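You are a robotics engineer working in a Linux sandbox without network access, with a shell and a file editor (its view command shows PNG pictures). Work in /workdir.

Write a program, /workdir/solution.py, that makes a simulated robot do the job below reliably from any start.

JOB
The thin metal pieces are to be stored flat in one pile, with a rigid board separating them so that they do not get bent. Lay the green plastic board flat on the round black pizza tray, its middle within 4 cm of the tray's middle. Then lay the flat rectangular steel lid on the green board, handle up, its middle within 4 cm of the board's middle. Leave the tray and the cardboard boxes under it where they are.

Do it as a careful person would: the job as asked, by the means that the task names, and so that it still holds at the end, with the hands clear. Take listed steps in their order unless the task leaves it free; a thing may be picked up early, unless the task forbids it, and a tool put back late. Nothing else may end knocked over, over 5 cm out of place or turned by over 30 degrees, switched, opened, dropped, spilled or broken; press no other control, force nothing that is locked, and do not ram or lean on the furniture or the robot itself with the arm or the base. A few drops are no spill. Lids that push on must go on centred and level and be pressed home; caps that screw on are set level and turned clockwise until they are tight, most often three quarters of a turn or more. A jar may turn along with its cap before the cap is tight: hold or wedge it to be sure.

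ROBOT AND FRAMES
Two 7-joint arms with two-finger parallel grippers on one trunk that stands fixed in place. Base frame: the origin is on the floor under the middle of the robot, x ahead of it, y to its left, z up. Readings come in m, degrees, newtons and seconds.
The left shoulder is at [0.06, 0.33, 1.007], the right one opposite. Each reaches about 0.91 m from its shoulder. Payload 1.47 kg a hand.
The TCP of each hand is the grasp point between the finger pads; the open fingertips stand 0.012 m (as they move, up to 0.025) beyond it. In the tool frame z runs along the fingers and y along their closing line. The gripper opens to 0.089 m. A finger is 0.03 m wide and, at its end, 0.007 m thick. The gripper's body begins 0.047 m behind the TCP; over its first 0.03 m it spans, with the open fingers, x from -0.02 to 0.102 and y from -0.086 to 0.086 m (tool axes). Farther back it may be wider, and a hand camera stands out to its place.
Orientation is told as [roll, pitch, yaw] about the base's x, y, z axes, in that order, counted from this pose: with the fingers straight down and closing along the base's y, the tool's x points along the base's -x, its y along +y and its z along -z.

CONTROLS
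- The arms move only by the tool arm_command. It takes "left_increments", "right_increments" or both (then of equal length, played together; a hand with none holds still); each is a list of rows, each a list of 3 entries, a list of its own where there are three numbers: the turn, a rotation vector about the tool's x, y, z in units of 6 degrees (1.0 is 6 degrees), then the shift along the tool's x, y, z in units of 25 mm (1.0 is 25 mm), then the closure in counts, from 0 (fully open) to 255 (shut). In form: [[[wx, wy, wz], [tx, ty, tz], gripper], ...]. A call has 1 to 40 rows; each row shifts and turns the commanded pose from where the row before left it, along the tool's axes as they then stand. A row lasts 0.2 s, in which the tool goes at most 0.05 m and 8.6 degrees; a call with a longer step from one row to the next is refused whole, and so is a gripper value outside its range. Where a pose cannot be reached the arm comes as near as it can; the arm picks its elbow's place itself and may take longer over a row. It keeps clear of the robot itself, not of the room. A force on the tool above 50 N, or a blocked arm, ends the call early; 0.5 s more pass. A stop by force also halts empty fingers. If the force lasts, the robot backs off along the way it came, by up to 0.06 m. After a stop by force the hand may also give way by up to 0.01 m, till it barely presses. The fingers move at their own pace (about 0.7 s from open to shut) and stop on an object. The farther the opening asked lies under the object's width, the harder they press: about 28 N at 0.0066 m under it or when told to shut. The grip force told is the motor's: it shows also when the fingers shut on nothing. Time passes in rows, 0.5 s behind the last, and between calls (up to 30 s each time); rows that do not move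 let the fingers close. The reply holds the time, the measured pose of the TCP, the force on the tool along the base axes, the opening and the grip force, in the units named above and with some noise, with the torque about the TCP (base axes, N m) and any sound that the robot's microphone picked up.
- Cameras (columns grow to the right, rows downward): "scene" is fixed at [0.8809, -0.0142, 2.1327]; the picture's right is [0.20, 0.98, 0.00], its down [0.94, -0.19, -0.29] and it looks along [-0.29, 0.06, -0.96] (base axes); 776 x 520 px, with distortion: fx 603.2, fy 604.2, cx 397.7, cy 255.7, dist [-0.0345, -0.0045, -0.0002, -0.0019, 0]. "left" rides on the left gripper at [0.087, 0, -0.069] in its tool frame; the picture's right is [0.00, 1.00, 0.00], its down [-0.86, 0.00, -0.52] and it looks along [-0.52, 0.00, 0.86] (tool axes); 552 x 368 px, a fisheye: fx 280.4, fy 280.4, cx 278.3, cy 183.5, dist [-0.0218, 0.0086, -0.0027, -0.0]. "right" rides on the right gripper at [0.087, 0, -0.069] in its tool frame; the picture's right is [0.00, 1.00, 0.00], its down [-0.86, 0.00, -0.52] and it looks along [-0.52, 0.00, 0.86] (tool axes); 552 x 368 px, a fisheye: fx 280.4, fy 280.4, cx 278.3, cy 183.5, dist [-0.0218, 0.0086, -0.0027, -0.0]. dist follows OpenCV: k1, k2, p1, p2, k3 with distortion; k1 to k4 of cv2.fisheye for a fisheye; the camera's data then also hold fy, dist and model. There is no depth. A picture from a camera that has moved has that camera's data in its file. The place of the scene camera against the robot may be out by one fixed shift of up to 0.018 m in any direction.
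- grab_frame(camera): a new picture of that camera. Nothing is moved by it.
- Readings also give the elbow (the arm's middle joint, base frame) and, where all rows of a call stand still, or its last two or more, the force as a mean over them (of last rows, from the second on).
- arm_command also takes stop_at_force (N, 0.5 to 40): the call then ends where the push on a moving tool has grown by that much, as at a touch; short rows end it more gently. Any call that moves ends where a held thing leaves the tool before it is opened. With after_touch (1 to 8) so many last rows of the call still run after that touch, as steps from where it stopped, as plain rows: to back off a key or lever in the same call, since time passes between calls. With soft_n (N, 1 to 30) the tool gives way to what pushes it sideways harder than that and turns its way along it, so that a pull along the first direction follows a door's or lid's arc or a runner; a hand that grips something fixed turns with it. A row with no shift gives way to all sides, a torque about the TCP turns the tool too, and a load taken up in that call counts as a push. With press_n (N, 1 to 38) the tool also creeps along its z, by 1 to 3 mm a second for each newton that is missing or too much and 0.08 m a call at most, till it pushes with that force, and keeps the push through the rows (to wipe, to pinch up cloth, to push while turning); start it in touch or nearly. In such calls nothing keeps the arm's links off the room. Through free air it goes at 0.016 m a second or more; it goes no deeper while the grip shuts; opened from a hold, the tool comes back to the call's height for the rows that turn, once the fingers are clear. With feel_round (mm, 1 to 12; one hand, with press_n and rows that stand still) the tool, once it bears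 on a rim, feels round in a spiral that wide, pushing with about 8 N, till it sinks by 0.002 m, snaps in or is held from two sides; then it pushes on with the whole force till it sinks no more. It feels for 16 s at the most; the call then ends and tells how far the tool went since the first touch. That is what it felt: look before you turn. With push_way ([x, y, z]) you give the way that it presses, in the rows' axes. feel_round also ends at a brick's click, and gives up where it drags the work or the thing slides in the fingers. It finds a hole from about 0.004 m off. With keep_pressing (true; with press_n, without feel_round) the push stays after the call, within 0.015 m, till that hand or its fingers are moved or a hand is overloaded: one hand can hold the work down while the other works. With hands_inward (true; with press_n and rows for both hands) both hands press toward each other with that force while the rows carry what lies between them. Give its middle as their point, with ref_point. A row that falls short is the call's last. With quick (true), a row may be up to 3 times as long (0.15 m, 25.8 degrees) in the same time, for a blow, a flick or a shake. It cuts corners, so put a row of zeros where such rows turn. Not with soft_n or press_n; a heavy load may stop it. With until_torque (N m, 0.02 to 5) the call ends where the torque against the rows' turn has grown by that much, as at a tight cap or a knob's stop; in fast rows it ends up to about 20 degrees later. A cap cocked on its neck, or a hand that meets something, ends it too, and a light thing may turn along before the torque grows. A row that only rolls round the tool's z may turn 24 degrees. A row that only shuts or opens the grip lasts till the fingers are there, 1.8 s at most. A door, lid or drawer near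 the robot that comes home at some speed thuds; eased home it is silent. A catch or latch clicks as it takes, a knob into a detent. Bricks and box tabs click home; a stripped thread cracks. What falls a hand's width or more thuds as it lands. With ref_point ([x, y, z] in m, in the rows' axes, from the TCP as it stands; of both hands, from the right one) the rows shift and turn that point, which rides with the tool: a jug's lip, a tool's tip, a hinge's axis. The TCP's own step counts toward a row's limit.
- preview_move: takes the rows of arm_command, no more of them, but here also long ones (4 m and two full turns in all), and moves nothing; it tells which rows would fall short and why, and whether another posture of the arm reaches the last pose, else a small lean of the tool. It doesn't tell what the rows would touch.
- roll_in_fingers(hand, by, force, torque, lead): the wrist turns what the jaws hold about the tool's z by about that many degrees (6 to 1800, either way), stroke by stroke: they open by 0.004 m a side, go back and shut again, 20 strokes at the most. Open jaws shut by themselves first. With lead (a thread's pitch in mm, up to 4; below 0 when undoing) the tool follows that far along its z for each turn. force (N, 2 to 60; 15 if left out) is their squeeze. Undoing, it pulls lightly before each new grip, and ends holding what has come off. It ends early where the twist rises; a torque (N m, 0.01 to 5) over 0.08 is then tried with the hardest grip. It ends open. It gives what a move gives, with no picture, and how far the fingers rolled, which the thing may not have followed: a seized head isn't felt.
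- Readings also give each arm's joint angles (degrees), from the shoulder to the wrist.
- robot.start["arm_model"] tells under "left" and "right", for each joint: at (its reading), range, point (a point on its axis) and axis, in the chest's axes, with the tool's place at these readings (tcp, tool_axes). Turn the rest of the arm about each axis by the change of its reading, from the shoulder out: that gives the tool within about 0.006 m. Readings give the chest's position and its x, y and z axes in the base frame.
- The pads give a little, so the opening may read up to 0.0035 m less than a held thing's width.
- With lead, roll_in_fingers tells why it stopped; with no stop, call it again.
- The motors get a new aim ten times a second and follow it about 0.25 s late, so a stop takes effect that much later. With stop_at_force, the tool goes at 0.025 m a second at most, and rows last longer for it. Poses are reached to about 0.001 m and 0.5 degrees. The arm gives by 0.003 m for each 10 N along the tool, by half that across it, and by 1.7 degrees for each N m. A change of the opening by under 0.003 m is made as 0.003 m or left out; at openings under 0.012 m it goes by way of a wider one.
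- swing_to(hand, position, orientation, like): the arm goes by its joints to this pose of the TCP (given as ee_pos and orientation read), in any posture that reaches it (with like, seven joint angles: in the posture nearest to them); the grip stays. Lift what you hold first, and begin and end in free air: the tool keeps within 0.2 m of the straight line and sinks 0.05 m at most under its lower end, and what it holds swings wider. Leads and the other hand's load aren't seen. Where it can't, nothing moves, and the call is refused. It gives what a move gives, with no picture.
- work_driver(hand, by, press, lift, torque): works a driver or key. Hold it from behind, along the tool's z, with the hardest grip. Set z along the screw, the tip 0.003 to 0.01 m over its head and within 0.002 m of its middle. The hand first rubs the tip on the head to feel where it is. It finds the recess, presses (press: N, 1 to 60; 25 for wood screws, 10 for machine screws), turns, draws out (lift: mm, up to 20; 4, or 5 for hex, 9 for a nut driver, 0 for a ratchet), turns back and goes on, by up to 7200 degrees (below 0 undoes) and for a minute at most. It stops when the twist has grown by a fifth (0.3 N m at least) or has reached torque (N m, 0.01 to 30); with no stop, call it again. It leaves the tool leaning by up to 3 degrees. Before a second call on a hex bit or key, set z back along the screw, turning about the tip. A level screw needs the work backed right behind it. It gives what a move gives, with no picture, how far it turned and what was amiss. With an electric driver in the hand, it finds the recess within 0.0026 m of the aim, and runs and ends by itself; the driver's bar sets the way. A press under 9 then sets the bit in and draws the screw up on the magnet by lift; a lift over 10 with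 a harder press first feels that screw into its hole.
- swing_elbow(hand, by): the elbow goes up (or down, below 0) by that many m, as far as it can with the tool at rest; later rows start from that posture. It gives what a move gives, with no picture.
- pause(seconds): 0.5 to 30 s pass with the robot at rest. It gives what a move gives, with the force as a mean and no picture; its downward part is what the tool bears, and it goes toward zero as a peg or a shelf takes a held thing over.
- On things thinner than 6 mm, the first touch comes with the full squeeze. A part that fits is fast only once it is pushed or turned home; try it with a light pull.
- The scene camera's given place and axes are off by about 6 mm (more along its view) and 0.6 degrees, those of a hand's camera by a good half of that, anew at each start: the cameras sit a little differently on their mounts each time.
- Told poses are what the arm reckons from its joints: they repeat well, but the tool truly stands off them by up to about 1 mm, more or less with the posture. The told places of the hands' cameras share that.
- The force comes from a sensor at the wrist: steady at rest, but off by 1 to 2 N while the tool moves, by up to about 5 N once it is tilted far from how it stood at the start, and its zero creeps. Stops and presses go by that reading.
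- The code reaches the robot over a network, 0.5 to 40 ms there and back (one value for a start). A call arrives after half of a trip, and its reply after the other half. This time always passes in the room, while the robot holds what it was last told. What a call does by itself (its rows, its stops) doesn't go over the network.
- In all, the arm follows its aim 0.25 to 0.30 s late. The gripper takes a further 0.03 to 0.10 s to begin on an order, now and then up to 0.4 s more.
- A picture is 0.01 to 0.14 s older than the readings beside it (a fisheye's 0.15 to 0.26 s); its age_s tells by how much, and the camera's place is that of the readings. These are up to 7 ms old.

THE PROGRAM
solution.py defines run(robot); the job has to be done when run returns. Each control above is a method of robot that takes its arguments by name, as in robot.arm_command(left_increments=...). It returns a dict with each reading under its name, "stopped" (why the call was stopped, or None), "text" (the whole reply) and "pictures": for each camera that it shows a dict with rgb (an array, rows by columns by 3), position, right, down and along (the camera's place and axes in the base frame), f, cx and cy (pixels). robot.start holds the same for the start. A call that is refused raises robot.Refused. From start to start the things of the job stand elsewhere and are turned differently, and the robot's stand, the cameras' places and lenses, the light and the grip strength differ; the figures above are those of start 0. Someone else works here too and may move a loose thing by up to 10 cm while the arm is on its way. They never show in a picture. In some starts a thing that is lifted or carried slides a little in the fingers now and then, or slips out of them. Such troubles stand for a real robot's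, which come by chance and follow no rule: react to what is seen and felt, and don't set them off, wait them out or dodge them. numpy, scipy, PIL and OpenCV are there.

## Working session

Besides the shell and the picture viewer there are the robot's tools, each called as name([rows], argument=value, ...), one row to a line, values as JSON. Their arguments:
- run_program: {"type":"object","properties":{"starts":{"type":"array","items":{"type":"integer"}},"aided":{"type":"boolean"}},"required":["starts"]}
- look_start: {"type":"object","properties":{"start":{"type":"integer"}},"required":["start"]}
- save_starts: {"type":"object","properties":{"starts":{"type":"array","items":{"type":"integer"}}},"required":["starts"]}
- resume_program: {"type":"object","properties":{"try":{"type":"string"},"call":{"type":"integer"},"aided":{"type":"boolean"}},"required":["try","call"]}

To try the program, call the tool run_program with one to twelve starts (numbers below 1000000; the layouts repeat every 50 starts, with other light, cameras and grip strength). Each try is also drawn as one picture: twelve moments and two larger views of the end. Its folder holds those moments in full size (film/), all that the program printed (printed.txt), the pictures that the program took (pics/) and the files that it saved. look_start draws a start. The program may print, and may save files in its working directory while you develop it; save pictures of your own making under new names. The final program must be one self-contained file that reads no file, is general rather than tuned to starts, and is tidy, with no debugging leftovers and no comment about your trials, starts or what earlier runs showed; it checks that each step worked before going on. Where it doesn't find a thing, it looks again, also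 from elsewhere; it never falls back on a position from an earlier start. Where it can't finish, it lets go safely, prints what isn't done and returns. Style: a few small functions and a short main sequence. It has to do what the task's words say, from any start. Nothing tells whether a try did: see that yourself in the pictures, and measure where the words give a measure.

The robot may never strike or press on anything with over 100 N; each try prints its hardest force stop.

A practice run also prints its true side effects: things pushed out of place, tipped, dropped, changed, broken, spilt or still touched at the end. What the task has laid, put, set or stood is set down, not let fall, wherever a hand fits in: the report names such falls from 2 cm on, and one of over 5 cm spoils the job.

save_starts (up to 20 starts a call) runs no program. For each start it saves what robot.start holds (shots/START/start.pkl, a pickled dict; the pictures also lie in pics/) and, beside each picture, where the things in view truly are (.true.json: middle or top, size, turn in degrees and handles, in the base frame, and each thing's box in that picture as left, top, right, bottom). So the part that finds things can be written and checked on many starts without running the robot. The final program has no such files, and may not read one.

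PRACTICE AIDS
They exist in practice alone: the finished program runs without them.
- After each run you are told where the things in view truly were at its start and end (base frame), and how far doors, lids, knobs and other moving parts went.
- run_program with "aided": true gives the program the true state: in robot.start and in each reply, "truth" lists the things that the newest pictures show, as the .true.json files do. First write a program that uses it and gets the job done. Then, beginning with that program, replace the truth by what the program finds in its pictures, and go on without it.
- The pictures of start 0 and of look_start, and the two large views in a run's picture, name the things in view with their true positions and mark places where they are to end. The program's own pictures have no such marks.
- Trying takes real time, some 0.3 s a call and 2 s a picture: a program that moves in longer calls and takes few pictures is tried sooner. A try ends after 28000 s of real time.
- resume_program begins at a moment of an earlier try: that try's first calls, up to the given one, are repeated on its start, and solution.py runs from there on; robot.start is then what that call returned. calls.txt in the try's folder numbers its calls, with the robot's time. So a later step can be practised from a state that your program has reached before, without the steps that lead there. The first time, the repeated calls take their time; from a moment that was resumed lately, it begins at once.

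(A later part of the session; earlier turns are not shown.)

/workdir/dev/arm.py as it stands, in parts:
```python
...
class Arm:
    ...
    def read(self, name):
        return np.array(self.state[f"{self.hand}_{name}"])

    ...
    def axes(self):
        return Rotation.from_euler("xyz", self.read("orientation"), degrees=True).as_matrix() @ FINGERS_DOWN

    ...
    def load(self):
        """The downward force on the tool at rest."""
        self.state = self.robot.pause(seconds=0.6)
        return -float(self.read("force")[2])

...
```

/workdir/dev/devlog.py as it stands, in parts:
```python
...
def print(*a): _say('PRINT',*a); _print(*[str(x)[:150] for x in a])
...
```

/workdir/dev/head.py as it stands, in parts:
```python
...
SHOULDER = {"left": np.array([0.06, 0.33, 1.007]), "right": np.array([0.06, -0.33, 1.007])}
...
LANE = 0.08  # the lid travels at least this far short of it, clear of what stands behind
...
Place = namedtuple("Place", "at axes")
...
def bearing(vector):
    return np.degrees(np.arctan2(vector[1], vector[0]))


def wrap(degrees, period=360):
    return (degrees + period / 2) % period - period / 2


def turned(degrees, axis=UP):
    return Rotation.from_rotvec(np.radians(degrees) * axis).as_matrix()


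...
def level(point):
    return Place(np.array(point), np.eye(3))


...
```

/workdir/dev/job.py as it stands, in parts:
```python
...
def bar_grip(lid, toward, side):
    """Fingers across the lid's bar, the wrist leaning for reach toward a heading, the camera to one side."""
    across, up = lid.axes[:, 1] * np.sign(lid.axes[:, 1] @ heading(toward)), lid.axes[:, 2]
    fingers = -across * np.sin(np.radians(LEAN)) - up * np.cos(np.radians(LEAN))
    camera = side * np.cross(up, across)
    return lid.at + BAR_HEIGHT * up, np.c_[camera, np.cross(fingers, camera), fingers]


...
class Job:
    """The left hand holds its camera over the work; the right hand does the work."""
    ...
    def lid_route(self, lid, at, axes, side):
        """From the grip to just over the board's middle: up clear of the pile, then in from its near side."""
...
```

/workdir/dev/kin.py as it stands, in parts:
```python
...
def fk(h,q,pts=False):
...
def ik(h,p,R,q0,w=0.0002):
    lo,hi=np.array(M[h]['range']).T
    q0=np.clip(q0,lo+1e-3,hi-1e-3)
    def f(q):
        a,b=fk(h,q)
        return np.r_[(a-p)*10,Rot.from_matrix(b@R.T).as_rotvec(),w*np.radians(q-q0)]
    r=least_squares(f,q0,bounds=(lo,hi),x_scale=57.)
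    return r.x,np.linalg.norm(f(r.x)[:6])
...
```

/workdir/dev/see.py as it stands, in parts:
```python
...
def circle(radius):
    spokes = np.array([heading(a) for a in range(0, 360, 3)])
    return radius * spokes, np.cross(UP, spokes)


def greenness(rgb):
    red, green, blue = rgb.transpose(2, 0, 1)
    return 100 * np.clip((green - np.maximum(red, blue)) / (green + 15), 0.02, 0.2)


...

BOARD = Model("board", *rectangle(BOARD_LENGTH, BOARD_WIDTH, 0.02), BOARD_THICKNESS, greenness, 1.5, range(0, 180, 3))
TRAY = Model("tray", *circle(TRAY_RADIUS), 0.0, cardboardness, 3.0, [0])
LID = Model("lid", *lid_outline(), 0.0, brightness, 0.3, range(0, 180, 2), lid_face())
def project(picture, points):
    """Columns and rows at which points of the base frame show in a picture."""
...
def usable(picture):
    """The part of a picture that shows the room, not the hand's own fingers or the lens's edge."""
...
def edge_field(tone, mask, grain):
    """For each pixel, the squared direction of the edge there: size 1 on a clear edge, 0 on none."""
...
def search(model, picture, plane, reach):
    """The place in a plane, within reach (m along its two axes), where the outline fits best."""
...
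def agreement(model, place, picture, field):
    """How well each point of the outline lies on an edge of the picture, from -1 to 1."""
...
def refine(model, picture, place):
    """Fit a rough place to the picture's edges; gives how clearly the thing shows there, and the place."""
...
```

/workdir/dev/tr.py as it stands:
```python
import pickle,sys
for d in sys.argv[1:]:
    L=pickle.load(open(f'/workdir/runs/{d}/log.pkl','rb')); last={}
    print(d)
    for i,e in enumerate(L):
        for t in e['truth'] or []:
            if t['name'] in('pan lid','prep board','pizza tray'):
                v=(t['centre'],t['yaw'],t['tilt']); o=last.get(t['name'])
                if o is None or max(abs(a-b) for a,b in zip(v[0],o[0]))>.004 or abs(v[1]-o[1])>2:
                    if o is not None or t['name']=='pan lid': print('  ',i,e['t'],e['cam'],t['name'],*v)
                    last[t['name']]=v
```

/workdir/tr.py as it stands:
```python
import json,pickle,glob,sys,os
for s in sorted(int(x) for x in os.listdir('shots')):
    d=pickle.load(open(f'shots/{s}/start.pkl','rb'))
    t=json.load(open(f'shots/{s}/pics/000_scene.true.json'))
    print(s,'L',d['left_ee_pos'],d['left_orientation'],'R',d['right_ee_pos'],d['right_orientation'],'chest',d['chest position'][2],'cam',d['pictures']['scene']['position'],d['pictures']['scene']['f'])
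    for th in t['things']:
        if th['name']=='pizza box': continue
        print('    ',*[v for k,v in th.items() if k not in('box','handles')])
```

run_program(starts=[56,62,55,73,63,106], aided=true)

```text
start 56: the program ran to its end; ended at 94 s after 53 calls; force stops 0; side effects: board green is still touched; board green doesn't lie flat; picture: runs/019_start56/film.png
truly, at the start (base frame, m): prep board middle [0.63, 0.247, 0.989], turned 91.0 degrees; pizza tray middle [0.67, -0.11, 0.969], turned 90.0 degrees; pan lid middle [0.585, -0.486, 0.898], turned -165.0 degrees; pizza box middle [0.67, -0.11, 0.94], turned 90.0 degrees; small steel pan middle [0.638, 0.25, 0.93], turned 90.0 degrees; pizza box middle [0.67, -0.11, 0.9], turned 90.0 degrees
truly, at the end (base frame, m): prep board middle [0.614, 0.248, 1.005], turned 90.0 degrees; pizza tray middle [0.67, -0.11, 0.969], turned 90.0 degrees; pan lid middle [0.585, -0.486, 0.898], turned -165.0 degrees; small steel pan middle [0.638, 0.262, 0.93], turned 97.0 degrees; label printer print button middle [0.753, 0.35, 0.955], slid to -0.0 (shut 0.0, open 0.004); label printer roll cover middle [0.871, 0.315, 0.955], turned to 0.0 degrees (shut 0.0, open 100.0); pizza box middle [0.67, -0.11, 0.94], turned 90.0 degrees; pizza box middle [0.67, -0.11, 0.9], turned 90.0 degrees; cup drawer middle [0.613, -0.03, 0.734], slid to 0.0 (shut 0.0, open 0.32); label scale tare button middle [0.686, 0.64, 0.944], slid to -0.0 (shut 0.0, open 0.002)
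truly, parts that move: label printer print button slides from 0 (shut) to 4 (open) mm: -0 at the start, -0 to -0 on the way, -0 at the end; cup drawer slides from 0 (shut) to 320 (open) mm: 0 at the start, 0 to 0 on the way, 0 at the end; label printer roll cover turns from 0 (shut) to 100 (open) degrees: 0 at the start, 0 to 0 on the way, 0 at the end; label scale tare button slides from 0 (shut) to 2 (open) mm: -0 at the start, -0 to -0 on the way, -0 at the end; ramekin drawer slides from 0 (shut) to 320 (open) mm: 0 at the start, 0 to 0 on the way, 0 at the end

start 62: the program ran to its end; ended at 99 s after 53 calls; force stops 0; side effects: board green is still touched; board green doesn't lie flat; picture: runs/019_start62/film.png
truly, at the start (base frame, m): prep board middle [0.63, 0.297, 0.989], turned 91.0 degrees; pizza tray middle [0.67, -0.06, 0.969], turned 90.0 degrees; pan lid middle [0.556, -0.419, 0.898], turned 175.0 degrees; pizza box middle [0.67, -0.06, 0.94], turned 90.0 degrees; label scale tare button middle [0.686, 0.69, 0.944], slid to -0.0 (shut 0.0, open 0.002); pizza box middle [0.67, -0.06, 0.9], turned 90.0 degrees
truly, at the end (base frame, m): prep board middle [0.609, 0.298, 1.007], turned 92.0 degrees; pizza tray middle [0.67, -0.06, 0.969], turned 90.0 degrees; pan lid middle [0.556, -0.419, 0.898], turned 175.0 degrees; small steel pan middle [0.638, 0.307, 0.93], turned 94.0 degrees; label printer print button middle [0.753, 0.4, 0.955], slid to -0.0 (shut 0.0, open 0.004); label printer roll cover middle [0.871, 0.365, 0.955], turned to 0.0 degrees (shut 0.0, open 100.0); pizza box middle [0.67, -0.06, 0.94], turned 90.0 degrees; pizza box middle [0.67, -0.06, 0.9], turned 90.0 degrees; cup drawer middle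 [0.613, 0.02, 0.734], slid to 0.0 (shut 0.0, open 0.32)
truly, parts that move: label scale tare button slides from 0 (shut) to 2 (open) mm: -0 at the start, -0 to -0 on the way, -0 at the end; label printer print button slides from 0 (shut) to 4 (open) mm: -0 at the start, -0 to -0 on the way, -0 at the end; cup drawer slides from 0 (shut) to 320 (open) mm: 0 at the start, 0 to 0 on the way, 0 at the end; label printer roll cover turns from 0 (shut) to 100 (open) degrees: 0 at the start, 0 to 0 on the way, 0 at the end; ramekin drawer slides from 0 (shut) to 320 (open) mm: 0 at the start, 0 to 0 on the way, 0 at the end

start 55: the program ran to its end; ended at 99 s after 53 calls; force stops 0; side effects: board green is still touched; picture: runs/019_start55/film.png
truly, at the start (base frame, m): prep board middle [0.631, 0.347, 0.989], turned 91.0 degrees; pizza tray middle [0.67, -0.01, 0.969], turned 90.0 degrees; pan lid middle [0.572, -0.378, 0.898], turned -9.0 degrees; pizza box middle [0.67, -0.01, 0.94], turned 90.0 degrees; pizza box middle [0.67, -0.01, 0.9], turned 90.0 degrees
truly, at the end (base frame, m): prep board middle [0.621, 0.353, 1.011], turned 91.0 degrees; pizza tray middle [0.67, -0.01, 0.969], turned 90.0 degrees; pan lid middle [0.572, -0.378, 0.898], turned -9.0 degrees; small steel pan middle [0.638, 0.35, 0.93], turned 90.0 degrees; pizza box middle [0.67, -0.01, 0.94], turned 90.0 degrees; pizza box middle [0.67, -0.01, 0.9], turned 90.0 degrees; label printer roll cover middle [0.872, 0.414, 0.955], turned to 0.0 degrees (shut 0.0, open 100.0); cup drawer middle [0.613, 0.07, 0.734], slid to 0.0 (shut 0.0, open 0.32)
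truly, parts that move: cup drawer slides from 0 (shut) to 320 (open) mm: 0 at the start, 0 to 0 on the way, 0 at the end; label printer roll cover turns from 0 (shut) to 100 (open) degrees: 0 at the start, 0 to 0 on the way, 0 at the end; label printer print button slides from 0 (shut) to 4 (open) mm: -0 at the start, -0 to -0 on the way, -0 at the end

start 73: the program ran to its end; ended at 98 s after 53 calls; force stops 0; side effects: board green is still touched; picture: runs/019_start73/film.png
truly, at the start (base frame, m): prep board middle [0.581, 0.297, 0.989], turned 91.0 degrees; pizza tray middle [0.62, -0.06, 0.969], turned 90.0 degrees; pan lid middle [0.579, -0.441, 0.898], turned -1.0 degrees; pizza box middle [0.62, -0.06, 0.94], turned 90.0 degrees
truly, at the end (base frame, m): prep board middle [0.574, 0.304, 1.01], turned 91.0 degrees; pizza tray middle [0.62, -0.06, 0.969], turned 90.0 degrees; pan lid middle [0.579, -0.441, 0.898], turned -1.0 degrees; small steel pan middle [0.588, 0.3, 0.93], turned 90.0 degrees; label printer print button middle [0.703, 0.4, 0.955], slid to -0.0 (shut 0.0, open 0.004); label printer roll cover middle [0.822, 0.364, 0.955], turned to 0.0 degrees (shut 0.0, open 100.0); pizza box middle [0.62, -0.06, 0.94], turned 90.0 degrees; pizza box middle [0.62, -0.06, 0.9], turned 90.0 degrees; cup drawer middle [0.563, 0.02, 0.734], slid to 0.0 (shut 0.0, open 0.32)
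truly, parts that move: cup drawer slides from 0 (shut) to 320 (open) mm: 0 at the start, 0 to 0 on the way, 0 at the end; label printer roll cover turns from 0 (shut) to 100 (open) degrees: 0 at the start, 0 to 0 on the way, 0 at the end; label scale tare button slides from 0 (shut) to 2 (open) mm: -0 at the start, -0 to -0 on the way, -0 at the end; ramekin drawer slides from 0 (shut) to 320 (open) mm: 0 at the start, 0 to 0 on the way, 0 at the end; label printer print button slides from 0 (shut) to 4 (open) mm: -0 at the start, -0 to -0 on the way, -0 at the end

start 63: the program ran to its end; ended at 104 s after 53 calls; force stops 0; side effects: board green is still touched; picture: runs/019_start63/film.png
truly, at the start (base frame, m): prep board middle [0.63, 0.347, 0.989], turned 91.0 degrees; pizza tray middle [0.67, -0.01, 0.969], turned 90.0 degrees; pan lid middle [0.597, -0.372, 0.898], turned 157.0 degrees
truly, at the end (base frame, m): prep board middle [0.619, 0.357, 1.014], turned 91.0 degrees; pizza tray middle [0.67, -0.01, 0.969], turned 90.0 degrees; pan lid middle [0.597, -0.372, 0.898], turned 157.0 degrees; small steel pan middle [0.638, 0.35, 0.93], turned 90.0 degrees; label printer print button middle [0.753, 0.45, 0.955], slid to -0.0 (shut 0.0, open 0.004); pizza box middle [0.67, -0.01, 0.94], turned 90.0 degrees; label printer roll cover middle [0.871, 0.415, 0.955], turned to 0.0 degrees (shut 0.0, open 100.0); pizza box middle [0.67, -0.01, 0.9], turned 90.0 degrees; cup drawer middle [0.613, 0.07, 0.734], slid to 0.0 (shut 0.0, open 0.32)
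truly, parts that move: cup drawer slides from 0 (shut) to 320 (open) mm: 0 at the start, 0 to 0 on the way, 0 at the end; label printer roll cover turns from 0 (shut) to 100 (open) degrees: 0 at the start, 0 to 0 on the way, 0 at the end; label printer print button slides from 0 (shut) to 4 (open) mm: -0 at the start, -0 to -0 on the way, -0 at the end

start 106: the program ran to its end; ended at 94 s after 53 calls; force stops 0; side effects: board green is still touched; picture: runs/019_start106/film.png
truly, at the start (base frame, m): prep board middle [0.63, 0.247, 0.989], turned 91.0 degrees; pizza tray middle [0.67, -0.11, 0.969], turned 90.0 degrees; pan lid middle [0.585, -0.486, 0.898], turned -165.0 degrees; pizza box middle [0.67, -0.11, 0.94], turned 90.0 degrees; pizza box middle [0.67, -0.11, 0.9], turned 90.0 degrees
truly, at the end (base frame, m): prep board middle [0.603, 0.25, 1.015], turned 92.0 degrees; pizza tray middle [0.67, -0.11, 0.969], turned 90.0 degrees; pan lid middle [0.585, -0.486, 0.898], turned -165.0 degrees; small steel pan middle [0.638, 0.25, 0.93], turned 90.0 degrees; label printer print button middle [0.753, 0.35, 0.955], slid to -0.0 (shut 0.0, open 0.004); label printer roll cover middle [0.871, 0.315, 0.955], turned to 0.0 degrees (shut 0.0, open 100.0); pizza box middle [0.67, -0.11, 0.94], turned 90.0 degrees; pizza box middle [0.67, -0.11, 0.9], turned 90.0 degrees; cup drawer middle [0.613, -0.03, 0.734], slid to 0.0 (shut 0.0, open 0.32); label scale tare button middle [0.686, 0.64, 0.944], slid to -0.0 (shut 0.0, open 0.002)
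truly, parts that move: cup drawer slides from 0 (shut) to 320 (open) mm: 0 at the start, 0 to 0 on the way, 0 at the end; label printer roll cover turns from 0 (shut) to 100 (open) degrees: 0 at the start, 0 to 0 on the way, 0 at the end; label scale tare button slides from 0 (shut) to 2 (open) mm: -0 at the start, -0 to -0 on the way, -0 at the end; ramekin drawer slides from 0 (shut) to 320 (open) mm: 0 at the start, 0 to 0 on the way, 0 at the end; label printer print button slides from 0 (shut) to 4 (open) mm: -0 at the start, -0 to -0 on the way, -0 at the end
```

```bash
cd /workdir; for d in runs/019_*; do echo $d; grep -E "SWAY|PRINT" $d/log.txt | cut -c1-160 | tr '\n' ';'; echo;  grep -E "see.*board" $d/log.txt | sed -E 's/.*true.* tilt //' | tr '\n' ' '; grep -E "^   arm_c" $d/log.txt | tail -1 | cut -c1-200; done
```

```text
runs/019_start106
SWAY 0 gap 0.0181 hold 0.0937;SWAY 1 gap 0.0181 hold 0.094;SWAY 2 gap 0.0181 hold 0.0946;SWAY 3 gap 0.0181 hold 0.0942;SWAY 4 gap 0.0181 hold 0.0946;SWAY 5 gap 0.0181 hold 0.094;
0 0 0 0 0 0 0 0 0 0 1 1 1 1 1 1    arm_c 93.5 r [0.5066, 0.2427, 1.0167] F [0.5, 3.5, -7.9] M [-0.04, 0.96, -0.51] gap 0.0181 26.0 q [60, 38, 11, 89, -110, 74, 38]  
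runs/019_start55
SWAY 0 gap 0.0179 hold 0.1028;SWAY 1 gap 0.0179 hold 0.1067;SWAY 2 gap 0.0179 hold 0.1102;SWAY 3 gap 0.0179 hold 0.1066;SWAY 4 gap 0.0179 hold 0.1102;SWAY 5 gap 0.0192 hold 0.1171;
0 0 0 0 0 0 0 0 0 0 1 1 2 1 2 3    arm_c 99.1 r [0.5058, 0.3122, 1.0168] F [-0.4, 0.2, -7.6] M [-0.46, 1.21, -0.03] gap 0.0192 27.7 q [56, 42, 14, 83, -122, 61, 39]  
runs/019_start56
SWAY 0 gap 0.018 hold 0.0961;SWAY 1 gap 0.0196 hold 0.0988;SWAY 2 gap 0.0196 hold 0.1007;SWAY 3 gap 0.0236 hold 0.1008;SWAY 4 gap 0.0236 hold 0.1038;SWAY 5 gap 0.0236 hold 0.1009;
0 0 0 0 0 0 0 0 0 0 1 3 3 8 9 9    arm_c 93.9 r [0.5134, 0.2453, 1.0186] F [0.0, -1.0, -8.8] M [-0.04, 0.83, 0.08] gap 0.0236 19.8 q [60, 38, 11, 88, -111, 74, 38]  
runs/019_start62
SWAY 0 gap 0.018 hold 0.0991;SWAY 1 gap 0.018 hold 0.0959;SWAY 2 gap 0.018 hold 0.0984;SWAY 3 gap 0.018 hold 0.0961;SWAY 4 gap 0.022 hold 0.1033;SWAY 5 gap 0.022 hold 0.1001;
0 0 0 0 0 0 0 0 0 0 2 1 2 2 7 7    arm_c 98.8 r [0.5074, 0.2804, 1.0202] F [-0.2, -0.3, -8.9] M [-0.16, 0.89, 0.03] gap 0.022 20.9 q [58, 39, 12, 87, -116, 67, 38]  
runs/019_start63
SWAY 0 gap 0.0181 hold 0.1043;SWAY 1 gap 0.0181 hold 0.1051;SWAY 2 gap 0.0181 hold 0.1137;SWAY 3 gap 0.0196 hold 0.1155;SWAY 4 gap 0.0196 hold 0.1216;SWAY 5 gap 0.0196 hold 0.1166;
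0 0 0 0 0 0 0 0 0 0 1 1 2 3 3 3    arm_c 104.3 r [0.5072, 0.3172, 1.0206] F [2.0, -0.7, -8.4] M [-0.38, 1.07, 0.2] gap 0.0196 26.7 q [56, 42, 14, 82, -122, 60, 38]  
runs/019_start73
SWAY 0 gap 0.0179 hold 0.0983;SWAY 1 gap 0.0179 hold 0.106;SWAY 2 gap 0.0179 hold 0.1118;SWAY 3 gap 0.0179 hold 0.1105;SWAY 4 gap 0.0179 hold 0.1192;SWAY 5 gap 0.0189 hold 0.1157;
0 0 0 0 0 0 0 0 0 0 1 2 2 2 2 3    arm_c 97.5 r [0.4582, 0.2785, 1.0162] F [0.1, 0.1, -9.0] M [-0.22, 1.0, -0.01] gap 0.0189 28.0 q [60, 36, 15, 93, -114, 72, 39]  
```

```bash
cd /workdir; for d in runs/013_* runs/014_* runs/018_*; do echo -n "$(basename $d): "; grep -E "see#.* (board|tray) " $d/log.txt | awk '{printf "%s%s%s ", substr($2,1,1),substr($3,1,1),substr($4,2)}'; echo -n " || "; grep -E "see#.* (left|scene) lid " $d/log.txt | awk '{printf "%s%s ", substr($2,1,1),substr($4,2)}'; echo; done | sed 's/lb//g'
```

```text
013_start50: st.00 sb.88 lt.82 .82 st.00 .81 .82 .82 lt.83 .78 .75 .75 .76 .75 .94 .94 .76  || 
013_start51: st.00 sb.87 lt.78 .81 st.00 .81 .81 .79 lt.78 .79 .74 .76 .75 .75 .90 .89 .75  || 
013_start52: st.00 sb.86 lt.90 .78 st.00 .77 .77 .77 lt.88 .77 .71 .69 .71 .70 .88 .90 .88 .89 .89  || 
013_start53: st.00 sb.85 lt.83 .83 st.99 .83 .83 .83 lt.80 .82 .74 .75 .75 .75 .94 .95 .75  || 
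013_start54: st.00 sb.99 lt.72 .82 st.00 .83 .82 .83 lt.75 .79 .71 .73 .73 .74 .87 .86 .70  || 
013_start55: st.00 sb.80 lt.81 .84 st.00 .84 .84 .84 lt.80 .79 .55 .60 .61 .60 .73 .75 .75 .73 .75  || 
013_start56: st.88 sb.62 lt.93 .82 st.88 .82 .82 .82 lt.89 .79 .61 .73 .73 .74 .93 .93 .93 .92 .92  || 
013_start57: st.00 sb.82 lt.78 .83 st.00 .83 .83 .82 lt.75 .82 .74 .76 .76 .76 .96 .96 .96  || 
013_start60: st.96 sb.92 lt.78 .84 st.93 .84 .84 .84 lt.69 .80 .73 .75 .75 .73 .92 .94 .92 .77  || 
013_start67: st.96 sb.91 lt.85 .81 st.97 .81 .80 .80 lt.84 .79 .71 .73 .74 .73 .92 .93 .90  || 
013_start69: st.00 sb.86 lt.62 .81 st.00 .81 .82 .82 lt.62 .82 .73 .71 .73 .72 .88 .85 .90  || 
013_start78: st.98 sb.93 lt.71 .81 st.98 .82 .82 .82 lt.71 .82 .77 .79 .79 .79 .96 .93 .77  || 
014_start58: st.00 sb.86 lt.69 .98 st.00 .98 .98 .98 lt.68 .95 .97 .99 .99 .99 .99 .99 .73 .82  || l.89 
014_start59: st.00 sb.98 lt.87 .97 st.00 .95 .96 .94 lt.85 .92 .79 .88 .88 .84 .75 .71 .75 .66 .63  || l.65 
014_start61: st.00 sb.95 lt.80 .98 st.00 .97 .96 .98 lt.82 .90 .94 .95 .95 .96 .86 .86 .68 .74  || s.68 l.78 
014_start62: st.00 sb.94 lt.75 .98 st.00 .97 .98 .96 lt.73 .98 .88 .97 .96 .94 .89 .88 .88 .88  || s.53 l.58 
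014_start63: st.00 sb.98 lt.88 .00 st.00 .00 .99 .99 lt.87 .95 .89 .95 .94 .98 .91 .91 .76 .73  || l.83 
014_start65: st.00 sb.97 lt.82 .89 st.00 .92 .90 .88 lt.82 .81 .47 .56 .51 .55 .53 .55 .55 .53 .52 .53  || s.45 s.44 l.50 
018_start51: st.00 sb.86 lt.80 .97 st.00 .97 .97 .98 .94 .97 .97 .97 .94 lt.76 .89 .96 .96 .96 .96 .88 .90 .74  || l.88 
018_start53: st.00 sb.95 lt.83 .00 st.99 .00 .99 .99 .99 .99 .99 .99 .99 lt.82 .94 .99 .97 .98 .99 .95 .95 .80  || l.81 
018_start54: st.00 sb.99 lt.73 .98 st.00 .98 .98 .98 .95 .98 .97 .98 .94 lt.76 .91 .95 .95 .95 .95 .86 .83 .70  || l.82 
018_start56: st.88 sb.62 lt.91 .96 st.87 .95 .96 .96 .95 .94 .95 .96 .93 lt.88 .93 .79 .94 .95 .95 .92 .95 .87  || l.83 
018_start60: st.96 sb.91 lt.77 .99 st.93 .99 .99 .99 .95 .97 .97 .97 .92 lt.68 .89 .98 .97 .97 .97 .90 .92 .92 .73  || l.79 
018_start62: st.00 sb.95 lt.76 .98 st.00 .99 .95 .99 .94 .97 .97 .98 .94 lt.71 .93 .95 .95 .98 .99 .92 .88 .88 .79  || l.69 
018_start63: st.00 sb.98 lt.87 .00 st.00 .00 .00 .00 .96 .99 .97 .99 .92 lt.87 .91 .97 .94 .92 .95 .91 .89 .91  || l.83 
018_start73: st.00 sb.89 lt.74 .98 st.00 .98 .98 .98 .95 .99 .99 .99 .94 lt.78 .88 .73 .79 .79 .84 .68 .69 .49 .72  || l.65 
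018_start75: st.93 sb.82 lt.64 .00 st.93 .99 .99 .99 .94 .99 .99 .00 .93 lt.60 .92 .96 .95 .97 .96 .97 .98 .77  || l.61 
018_start78: st.98 sb.93 lt.68 .98 st.97 .99 .99 .00 .00 .97 .98 .99 .99 lt.62 .94 .97 .99 .97 .97 .92 .93 .77  || l.63 
```

```bash
cd /workdir/dev; cat head.py arm.py see.py > lib1.py; cat > v1.py <<'E'
import pickle,sys,numpy as np,cv2
from lib1 import *
tiles=[]
for run,idx in (('014_start65',11),('013_start55',11),('018_start73',23),('014_start59',14)):
    L=pickle.load(open(f'../runs/{run}/log.pkl','rb'))
    e=L[idx]; pic=dict(e['pic'],gap=e['gap']); rgb=pic['rgb']
    name,q,p,_=e['fits'][0]; p=Place(*p); print(run,e['cam'],name,q)
    g=greenness(rgb.astype(np.float32)); gi=np.repeat(((g-2)/18*255).astype(np.uint8)[...,None],3,2).copy()
    f=edge_field(g,usable(pic),1.5); a=agreement(BOARD,p,pic,f)
    u,v=project(pic,p.at+BOARD.points@p.axes.T)
    for x,y,k in zip(u,v,a): cv2.circle(gi,(int(x),int(y)),1,(0,200,0) if k>.4 else (255,0,0),-1)
    tiles.append(np.hstack([rgb,gi]))
cv2.imwrite('/workdir/pics/v1.png',np.vstack(tiles)[...,::-1])
E
python v1.py
```

```text
014_start65 left board 0.5603448275862069
013_start55 left board 0.6027397260273972
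018_start73 left board 0.4863013698630137
014_start59 left board 0.7465753424657534
```

View /workdir/pics/v1.png

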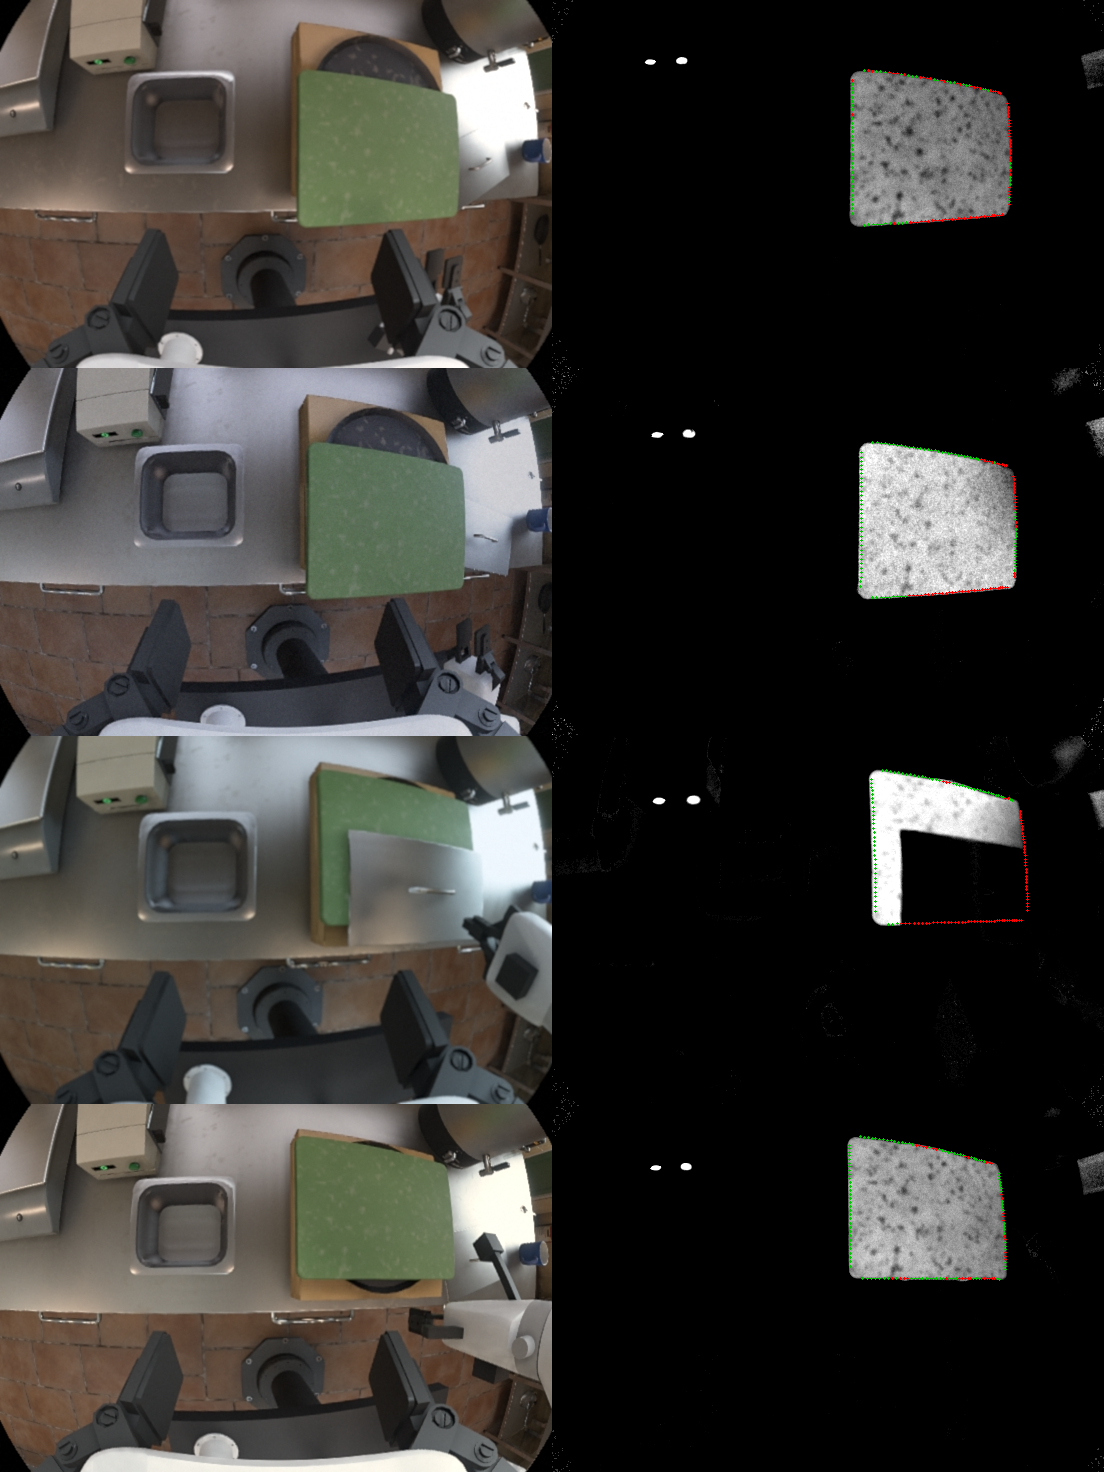

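```bash
cd /workdir/dev; nproc; cat > v2.py <<'E'
import pickle,sys,glob,numpy as np
from multiprocessing import Pool
import lib1
from lib1 import *
def mk(hi):
    def g(rgb):
        red, green, blue = rgb.transpose(2, 0, 1)
        return 100 * np.clip((green - np.maximum(red, blue)) / (green + 15), 0.02, hi)
    return g
V=[(.2,1.5),(.2,.7),(.2,.4),(.14,.7),(.14,.4)]
def one(f):
    L=pickle.load(open(f,'rb')); out=[]
    for i,e in enumerate(L):
        for name,q,p,p0 in e['fits']:
            if name!='board': continue
            if q>.93 and i%4: continue
            t=[t for t in e['truth'] if t['name']=='prep board']
            if not t or t[0]['tilt']>2: continue
            c=np.array(t[0]['centre'])+[0,0,.009]
            pic=dict(e['pic'],gap=e['gap'],position=np.array(e['pic']['position'])+e['shift']); row=[]
            for hi,gr in V:
                m=BOARD._replace(tone=mk(hi),grain=gr)
                s,pl=refine(m,pic,Place(*p0))
                fs,_=refine(m,pic,search(m,pic,level(c+[-.0,-.5 if c[1]>.1 else .5,0]),(.1,.1))) if i%4==0 else (0,0)
                row.append([s,*(pl.at-c)*1000,fs])
            out.append((e['cam'],row))
    return out
if __name__=='__main__':
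    R=sum(Pool(4).map(one,sorted(glob.glob('../runs/014_*/log.pkl')+glob.glob('../runs/018_*/log.pkl')+glob.glob('../runs/013_*/log.pkl'))),[])
    for cam in('left','scene'):
        A=np.array([r for c,r in R if c==cam]); print(cam,len(A))
        for k,v in enumerate(V):
            a=A[:,k]; print(v,'score pct',np.percentile(a[:,0],[0,1,5,25,50]).round(2),'xy rms',np.sqrt((a[:,1:3]**2).mean(0)).round(1),'max',abs(a[:,1:4]).max(0).round(0),'z mean',a[:,3].mean().round(1),'false max',a[:,4].max().round(2))
E
OMP_NUM_THREADS=1 timeout 560 python v2.py
```

```text
2
left 252
(0.2, 1.5) score pct [0.47 0.51 0.67 0.88 0.93] xy rms [3.3 3.4] max [ 7.  9. 16.] z mean -7.0 false max 0.07
(0.2, 0.7) score pct [0.58 0.77 0.82 0.96 0.98] xy rms [3.2 3.1] max [ 7.  8. 15.] z mean -6.1 false max 0.08
(0.2, 0.4) score pct [0.6  0.79 0.82 0.97 0.98] xy rms [3.5 2.9] max [12.  8. 14.] z mean -4.7 false max 0.08
(0.14, 0.7) score pct [0.58 0.78 0.82 0.97 0.98] xy rms [3.3 3.1] max [ 7.  8. 15.] z mean -6.4 false max 0.07
(0.14, 0.4) score pct [0.6  0.79 0.82 0.97 0.99] xy rms [3.4 3.1] max [ 7.  8. 17.] z mean -6.0 false max 0.09
scene 16
(0.2, 1.5) score pct [0.62 0.62 0.62 0.86 0.88] xy rms [ 6.9 10.1] max [15. 23. 22.] z mean 3.1 false max 0.0
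(0.2, 0.7) score pct [0.91 0.91 0.93 0.98 0.99] xy rms [6.9 9.9] max [15. 22. 22.] z mean 4.6 false max 0.0
(0.2, 0.4) score pct [0.98 0.98 0.98 0.99 0.99] xy rms [6.9 9.6] max [15. 19. 23.] z mean 6.5 false max 0.0
(0.14, 0.7) score pct [0.82 0.82 0.84 0.92 0.98] xy rms [7.1 9.7] max [15. 20. 26.] z mean 5.9 false max 0.0
(0.14, 0.4) score pct [0.82 0.82 0.84 0.98 0.99] xy rms [7.1 9.3] max [15. 17. 25.] z mean 5.9 false max 0.0
```

```bash
cd /workdir/dev; cat k4.py; cat > v3.py <<'E'
import pickle,sys,glob,numpy as np
from multiprocessing import Pool
from lib1 import *
V=[3,2,1.2,.7]
def one(f):
    L=pickle.load(open(f,'rb')); out=[]
    for i,e in enumerate(L):
        for name,q,p,p0 in e['fits']:
            if name!='tray': continue
            t=[t for t in e['truth'] if t['name']=='pizza tray']
            c=np.array(t[0]['centre'])+[0,0,.009]
            pic=dict(e['pic'],gap=e['gap'],position=np.array(e['pic']['position'])+e['shift']); row=[]
            for gr in V:
                m=TRAY._replace(grain=gr)
                s,pl=refine(m,pic,Place(*p0))
                fs,_=refine(m,pic,search(m,pic,level(c+[-.0,.4,0]),(.25,.2)))
                row.append([s,*(pl.at-c)*1000,fs])
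            out.append((e['cam'],row))
    return out
if __name__=='__main__':
    R=sum(Pool(2).map(one,sorted(glob.glob('../runs/014_*/log.pkl')+glob.glob('../runs/018_*/log.pkl')+glob.glob('../runs/013_*/log.pkl'))),[])
    for cam in('left','scene'):
        A=np.array([r for c,r in R if c==cam]); print(cam,len(A))
        for k,v in enumerate(V):
            a=A[:,k]; print(v,'score pct',np.percentile(a[:,0],[0,1,5,25,50]).round(2),'xy rms',np.sqrt((a[:,1:3]**2).mean(0)).round(1),'max',abs(a[:,1:4]).max(0).round(0),'z mean',a[:,3].mean().round(1),'false max',a[:,4].max().round(2))
E
OMP_NUM_THREADS=1 timeout 560 python v3.py; grep -h -A12 "PRINT carry_lid: the fingers" ../runs/01[348]_*/log.txt | grep "right lid" | awk '$4>0.45' | sed -E 's/.*right lid//' | cut -c1-140
```

```text
from kin import *
exec(open('head.py').read())
def leaning(way,lean,side):
    n=heading(way); a=np.radians(lean)
    z=-n*np.sin(a)-UP*np.cos(a); x=side*np.cross(UP,n)
    return np.c_[x,np.cross(z,x),z]
def follow(q,path):
    worst=0; Q=[]
    p,R=fk('right',q)
    for g,G in path:
        t=Rot.from_matrix(R.T@G).as_rotvec()
        for f in (.34,.67,1):
            q,e=ik('right',p+(g-p)*f,R@Rot.from_rotvec(t*f).as_matrix(),q); worst=max(worst,e); Q.append(q)
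        p,R=g,G
    return worst,np.array(Q)
from multiprocessing import Pool
def one(a):
    tray,dx,dy,way=a
    g=np.array([tray[0]+dx,tray[1]+dy,.912]); R=leaning(way,22,1); R2=leaning(180,22,1)
    ready=np.array([min(g[0]-.05,tray[0]-.17),g[1],1.15])
    q,e=ik('right',ready,R,np.array([bearing(g-SHOULDER['right']),0,0,90,0,85,np.clip(bearing(g-SHOULDER['right'])+270-way,-170,170)]))
    lane=min(g[0],tray[0]-.08)
    w,Q=follow(q,[(g-.15*R[:,2],R),(g,R),(np.array([lane,g[1],.93]),R),(np.array([lane,g[1],1.06]),R),(np.array([lane,tray[1],1.06]),R2),(np.r_[tray,1.06],R2),(np.r_[tray,1.03],R2)])
    return f"{'ok ' if max(e,w)<.01 else 'BAD'}{Q[:,3].min():3.0f}/{abs(Q[:,6]).max():3.0f}"
ways=(105,120,135,150,180,210,240,270,285,300,315)
print(' '*28,*[f'{w:10d}' for w in ways])
with Pool(8) as P:
  for tray in ((.72,-.01),(.72,-.11),(.62,-.01)):
    for dx,dy in ((-.06,-.27),(.02,-.38),(-.06,-.38),(-.06,-.5),(-.16,-.38)):
        print(f'{str(tray):14s}{dx:7.2f}{dy:7.2f}',*P.map(one,[(tray,dx,dy,w) for w in ways]),flush=True)
left 56
3 score pct [0.6  0.61 0.62 0.73 0.78] xy rms [3.3 2.6] max [ 7.  5. 14.] z mean -7.0 false max 0.19
2 score pct [0.69 0.69 0.73 0.81 0.83] xy rms [3.3 2.6] max [ 7.  5. 15.] z mean -7.4 false max 0.24
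1.2 score pct [0.7  0.72 0.76 0.83 0.87] xy rms [3.5 2.6] max [ 7.  5. 17.] z mean -8.2 false max 0.37
0.7 score pct [0.75 0.75 0.76 0.85 0.88] xy rms [3.6 2.6] max [ 7.  5. 18.] z mean -9.2 false max 0.41
scene 56
3 score pct [0.87 0.87 0.88 0.98 1.  ] xy rms [7.5 8.3] max [14. 18. 21.] z mean 6.2 false max 0.18
2 score pct [0.9 0.9 0.9 1.  1. ] xy rms [7.5 8.3] max [14. 18. 20.] z mean 5.9 false max 0.23
1.2 score pct [0.91 0.91 0.93 1.   1.  ] xy rms [7.6 8.3] max [14. 18. 19.] z mean 5.2 false max 0.31
0.7 score pct [0.97 0.97 0.98 1.   1.  ] xy rms [7.6 8.4] max [14. 18. 17.] z mean 4.3 false max 0.31
 0.56 [0.653, -0.473, 0.885] yaw 89 tilt 0 err [-3, -6, 0] -0.9 true [0.656, -0.467, 0.898] tilt 1
 0.57 [0.669, -0.428, 0.886] yaw 79 tilt 0 err [-1, 3, 1] -1.0 true [0.67, -0.431, 0.898] tilt 0
 0.60 [0.581, -0.385, 0.879] yaw 1 tilt 0 err [2, 1, -6] 0.6 true [0.579, -0.386, 0.898] tilt 1
 0.89 [0.684, -0.448, 0.882] yaw -76 tilt 0 err [0, 1, -3] -0.1 true [0.684, -0.449, 0.898] tilt 1
 0.84 [0.572, -0.358, 0.879] yaw 0 tilt 0 err [2, -1, -6] 0.0 true [0.57, -0.357, 0.898] tilt 1
 0.85 [0.57, -0.359, 0.88] yaw -0 tilt 4 err [0, -2, -5] -0.3 true [0.57, -0.357, 0.898] tilt 1
 0.84 [0.57, -0.359, 0.88] yaw -0 tilt 4 err [0, -2, -5] -0.2 true [0.57, -0.357, 0.898] tilt 1
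```

```bash
cd /workdir/dev; sed -i 's/greenness, 1.5, range/greenness, 0.7, range/; s/cardboardness, 3.0, \[0\]/cardboardness, 2.0, [0]/' see.py; python kin.py | head -24; grep -E "arm_c|swing" ../runs/018_start51/log.txt | tail -16 | sed -E 's/ M \[[^]]*\]//; s/stopped in row.*/STOP/' | cut -c1-150; python tr.py 013_start52 013_start55 013_start60 014_start59 013_start67 018_start60 2>&1 | cut -c1-170 | grep -i lid | head -40
```

```text
left (array([-0.041,  0.33 ,  1.889]), array([[-1.,  0., -0.],
       [-0., -1., -0.],
       [-0., -0.,  1.]]), array([[ 0.06 ,  0.33 ,  1.007],
       [ 0.06 ,  0.33 ,  1.007],
       [ 0.06 ,  0.33 ,  1.3  ],
       [ 0.112,  0.33 ,  1.3  ],
       [ 0.035,  0.33 ,  1.643],
       [ 0.035,  0.33 ,  1.643],
       [-0.041,  0.33 ,  1.74 ]]))
right (array([-0.041, -0.33 ,  1.889]), array([[-1., -0.,  0.],
       [ 0., -1.,  0.],
       [ 0.,  0.,  1.]]), array([[ 0.06 , -0.33 ,  1.007],
       [ 0.06 , -0.33 ,  1.007],
       [ 0.06 , -0.33 ,  1.3  ],
       [ 0.112, -0.33 ,  1.3  ],
       [ 0.035, -0.33 ,  1.643],
       [ 0.035, -0.33 ,  1.643],
       [-0.041, -0.33 ,  1.74 ]]))
left [0.47, 0.3, 0.989] 0 1
    [ 67.  37. -60. 172.  12. -95. 123.] [0.177 0.165 1.226]
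    [ 67.  37. -60. 172.  12. -95. 123.] [0.177 0.165 1.226]
    [ 67.  37. -60. 172.  12. -95. 123.] [0.177 0.165 1.226]
    [-126.  114.   64.  173.  170.   51.  152.] [-0.052  0.567  0.866]
    [ 67.  37. -60. 172.  12. -95. 123.] [0.177 0.165 1.226]
   arm_c 113.6 r [0.6423, -0.393, 1.0267] F [-0.2, 0.6, 0.1] gap 0.0448 0.1 q [-27, 6, 19, 108, 6, 46, 70]  
   arm_c 115.6 r [0.7151, -0.3871, 0.947] F [0.0, 0.3, -0.6] gap 0.0448 0.1 q [-21, 24, 17, 98, -2, 38, 77]  
   arm_c 120.1 r [0.7299, -0.3852, 0.9173] F [0.1, 0.4, 0.0] gap 0.0448 0.1 q [-19, 29, 16, 96, -4, 35, 77] STOP
   arm_c 120.9 r [0.7289, -0.3854, 0.9195] F [-0.1, 0.4, -0.1] gap 0.0448 0.0 q [-20, 28, 16, 96, -3, 36, 78]  
   arm_c 121.8 r [0.7279, -0.3852, 0.9197] F [-0.2, 0.3, -0.1] gap 0.0161 0.1 q [-20, 28, 16, 96, -3, 36, 77]  
   arm_c 123.5 r [0.731, -0.3851, 0.9137] F [0.2, 0.4, 0.1] gap 0.0161 0.1 q [-19, 29, 16, 96, -3, 35, 78] STOP
   arm_c 124.2 r [0.7304, -0.3848, 0.9153] F [-0.4, 0.4, -0.6] gap 0.0161 0.2 q [-19, 29, 16, 96, -4, 35, 77]  
   arm_c 126.3 r [0.7305, -0.3849, 0.9152] F [-0.2, 0.1, -0.3] gap 0.0077 28.1 q [-19, 29, 16, 96, -4, 35, 77]  
   arm_c 127.7 r [0.7303, -0.385, 0.9308] F [-0.1, 0.3, -2.4] gap 0.0077 27.9 q [-19, 28, 16, 95, -3, 37, 77]  
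   arm_c 131.0 r [0.6427, -0.3939, 0.9301] F [0.0, 0.3, -2.3] gap 0.0077 27.8 q [-25, 12, 18, 117, 4, 30, 70]  
   arm_c 133.8 r [0.6412, -0.395, 1.0594] F [-0.1, 0.4, -2.5] gap 0.0077 27.6 q [-25, 5, 17, 104, 6, 51, 71]  
   arm_c 141.2 r [0.6429, -0.009, 1.0583] F [-0.2, -0.2, -2.2] gap 0.0077 27.9 q [11, 25, 28, 78, -27, 64, 134]  
   arm_c 143.2 r [0.7212, -0.0087, 1.0596] F [-0.2, 0.5, -2.1] gap 0.0077 28.3 q [18, 45, 24, 45, -30, 74, 127]  
   arm_c 147.0 r [0.722, -0.0092, 1.0336] F [-0.2, 0.4, -1.4] gap 0.0077 27.8 q [17, 44, 24, 52, -30, 69, 128] STOP
   arm_c 149.1 r [0.7222, -0.0092, 1.0338] F [0.0, 0.5, -0.2] gap 0.022 0.1 q [17, 44, 24, 52, -30, 69, 128]  
   arm_c 154.8 r [0.4992, -0.0086, 1.1315] F [-0.2, 0.3, -0.5] gap 0.022 0.2 q [14, 0, 28, 96, -15, 68, 135]  
   0 None scene pan lid [0.638, -0.4, 0.898] 1.0 0
   22 None left pan lid [0.656, -0.467, 0.898] 0.0 1
   29 None left pan lid [0.661, -0.466, 0.898] -1.0 1
   36 None scene pan lid [0.731, -0.053, 1.013] -1.0 1
   0 None scene pan lid [0.572, -0.378, 0.898] -9.0 0
   22 None left pan lid [0.582, -0.383, 0.898] -10.0 1
   29 None left pan lid [0.67, -0.431, 0.898] -10.0 0
   36 None scene pan lid [0.679, -0.012, 1.013] 0.0 0
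   0 None scene pan lid [0.558, -0.303, 0.898] -90.0 0
   22 None left pan lid [0.579, -0.386, 0.898] -90.0 1
   29 None scene pan lid [0.625, -0.014, 1.013] 0.0 0
   0 None scene pan lid [0.61, -0.4, 0.898] 14.0 0
   19 None left pan lid [0.684, -0.449, 0.898] 14.0 1
   23 None left pan lid [0.606, -0.3, 0.96] 1.0 24
   27 None left pan lid [0.682, -0.011, 1.013] 0.0 1
   0 None scene pan lid [0.659, -0.388, 0.898] -69.0 0
   22 None scene pan lid [0.726, -0.003, 1.013] 0.0 0
   0 None scene pan lid [0.558, -0.303, 0.898] -90.0 0
   23 None left pan lid [0.57, -0.357, 0.898] -90.0 1
   26 None left pan lid [0.626, -0.015, 1.013] 0.0 1
```

```bash
cd /workdir/dev; cat > k5.py <<'E'
from kin import *
import sys
exec(open('head.py').read()+open('arm.py').read()+open('see.py').read()+open('job.py').read())
def follow(q,path):
    worst=0; Q=[]
    p,R=fk('right',q)
    for g,G in path:
        t=Rot.from_matrix(R.T@G).as_rotvec()
        for f in (.5,1):
            q,e=ik('right',p+(g-p)*f,R@Rot.from_rotvec(t*f).as_matrix(),q); worst=max(worst,e); Q.append(q)
            if e>.01: return len(Q),Q
        p,R=g,G
    return 0,np.array(Q)
def one(a):
    tray,dx,dy,yaw=a
    J=Job.__new__(Job); J.tray=level([*tray,.978]); J.board=Place(np.array([*tray,.995]),turned(90)); J.pile_top=.995
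    lid=Place(np.array([tray[0]+dx,tray[1]+dy,.886]),turned(yaw))
    toward = 200 if J.board.at[1] - lid.at[1] < 0.31 else 180 + bearing(lid.at - SHOULDER["right"])
    toward += wrap(bearing(lid.axes[:, 1]) - toward, 180)
    side = 1 if toward > 135 else -1
    at,R=bar_grip(lid,toward,side); way=bearing(at-SHOULDER['right'])
    ready=np.array([min(tray[0]-.17,.52),at[1],1.145])
    q,e=ik('right',ready,R,np.array([way,0,0,90,0,85,np.clip(way+90*side+180-toward,-170,170)]))
    w,Q=follow(q,[(np.minimum(at-.14*R[:,2],[tray[0]-LANE,9,9]),R),(at,R)]+J.lid_route(lid,at,R,side))
    return f"{toward:4.0f}:"+(f"ok{Q[:,3].min():3.0f}" if not w and e<.01 else f'BAD{w:2d}')
from multiprocessing import Pool
yaws=(0,30,50,70,90,110,130,150)
print(' '*28,*[f'{w:10d}' for w in yaws])
with Pool(2) as P:
  for tray in ((.72,-.01),(.72,-.11)):
    for dx,dy in ((-.03,-.3),(.03,-.3),(-.02,-.42),(.03,-.42),(.06,-.42),(.1,-.42),(-.03,-.51),(.03,-.51),(.07,-.51)):
        print(f'{str(tray):14s}{dx:7.2f}{dy:7.2f}',*P.map(one,[(tray,dx,dy,w) for w in yaws]),flush=True)
E
OMP_NUM_THREADS=1 timeout 570 python k5.py
```

```text
                                      0         30         50         70         90        110        130        150
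(0.72, -0.01)   -0.03  -0.30  270:ok 47  120:ok 46  140:ok 46  160:ok 46  180:ok 47  200:ok 47  220:ok 47  240:ok 47
(0.72, -0.01)    0.03  -0.30  270:ok 47  120:ok 46  140:ok 46  160:ok 46  180:ok 47  200:ok 47  220:ok 47  240:ok 47
(0.72, -0.01)   -0.02  -0.42   90:ok 46  120:ok 46  140:ok 46  160:ok 46  180:ok 47  200:ok 47  220:ok 47  240:ok 47
(0.72, -0.01)    0.03  -0.42   90:ok 46  120:ok 46  140:ok 46  160:ok 46  180:ok 47  200:ok 47  220:ok 47  240:ok 47
(0.72, -0.01)    0.06  -0.42   90:BAD 4  120:ok 46  140:ok 46  160:ok 46  180:ok 47  200:ok 47  220:ok 47  240:ok 46
(0.72, -0.01)    0.10  -0.42   90:BAD 4  120:ok 23  140:ok 46  160:ok 47  180:ok 47  200:ok 47  220:ok 36  240:BAD 4
(0.72, -0.01)   -0.03  -0.51   90:ok 46  120:ok 46  140:ok 46  160:ok 47  180:ok 47  200:ok 47  220:ok 47  240:ok 47
(0.72, -0.01)    0.03  -0.51   90:ok 46  120:ok 46  140:ok 46  160:ok 47  180:ok 47  200:ok 47  220:ok 47  240:ok 45
(0.72, -0.01)    0.07  -0.51   90:BAD 4  120:ok 46  140:ok 46  160:ok 47  180:ok 47  200:ok 47  220:ok 39  240:BAD 4
(0.72, -0.11)   -0.03  -0.30  270:ok 62  120:ok 69  140:ok 69  160:ok 69  180:ok 70  200:ok 70  220:ok 70  240:ok 70
(0.72, -0.11)    0.03  -0.30  270:ok 23  120:ok 69  140:ok 69  160:ok 69  180:ok 70  200:ok 70  220:ok 70  240:ok 66
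(0.72, -0.11)   -0.02  -0.42   90:ok 69  120:ok 69  140:ok 69  160:ok 69  180:ok 70  200:ok 70  220:ok 70  240:ok 63
(0.72, -0.11)    0.03  -0.42   90:ok 45  120:ok 69  140:ok 69  160:ok 69  180:ok 70  200:ok 70  220:ok 63  240:ok 42
(0.72, -0.11)    0.06  -0.42   90:BAD 4  120:ok 56  140:ok 66  160:ok 69  180:ok 69  200:ok 61  220:ok 45  240:BAD 4
(0.72, -0.11)    0.10  -0.42   90:BAD 4  120:BAD 4  140:ok 41  160:ok 49  180:ok 47  200:ok 23  220:BAD 4  240:BAD 4
(0.72, -0.11)   -0.03  -0.51   90:ok 68  120:ok 69  140:ok 69  160:ok 69  180:ok 70  200:ok 70  220:ok 58  240:BAD 2
(0.72, -0.11)    0.03  -0.51   90:BAD 4  120:ok 60  140:ok 68  160:ok 70  180:ok 66  200:ok 56  220:ok 29  240:BAD 2
(0.72, -0.11)    0.07  -0.51   90:BAD 4  120:BAD 4  140:ok 45  160:ok 50  180:ok 43  200:BAD 4  220:BAD 4  240:BAD 2
```

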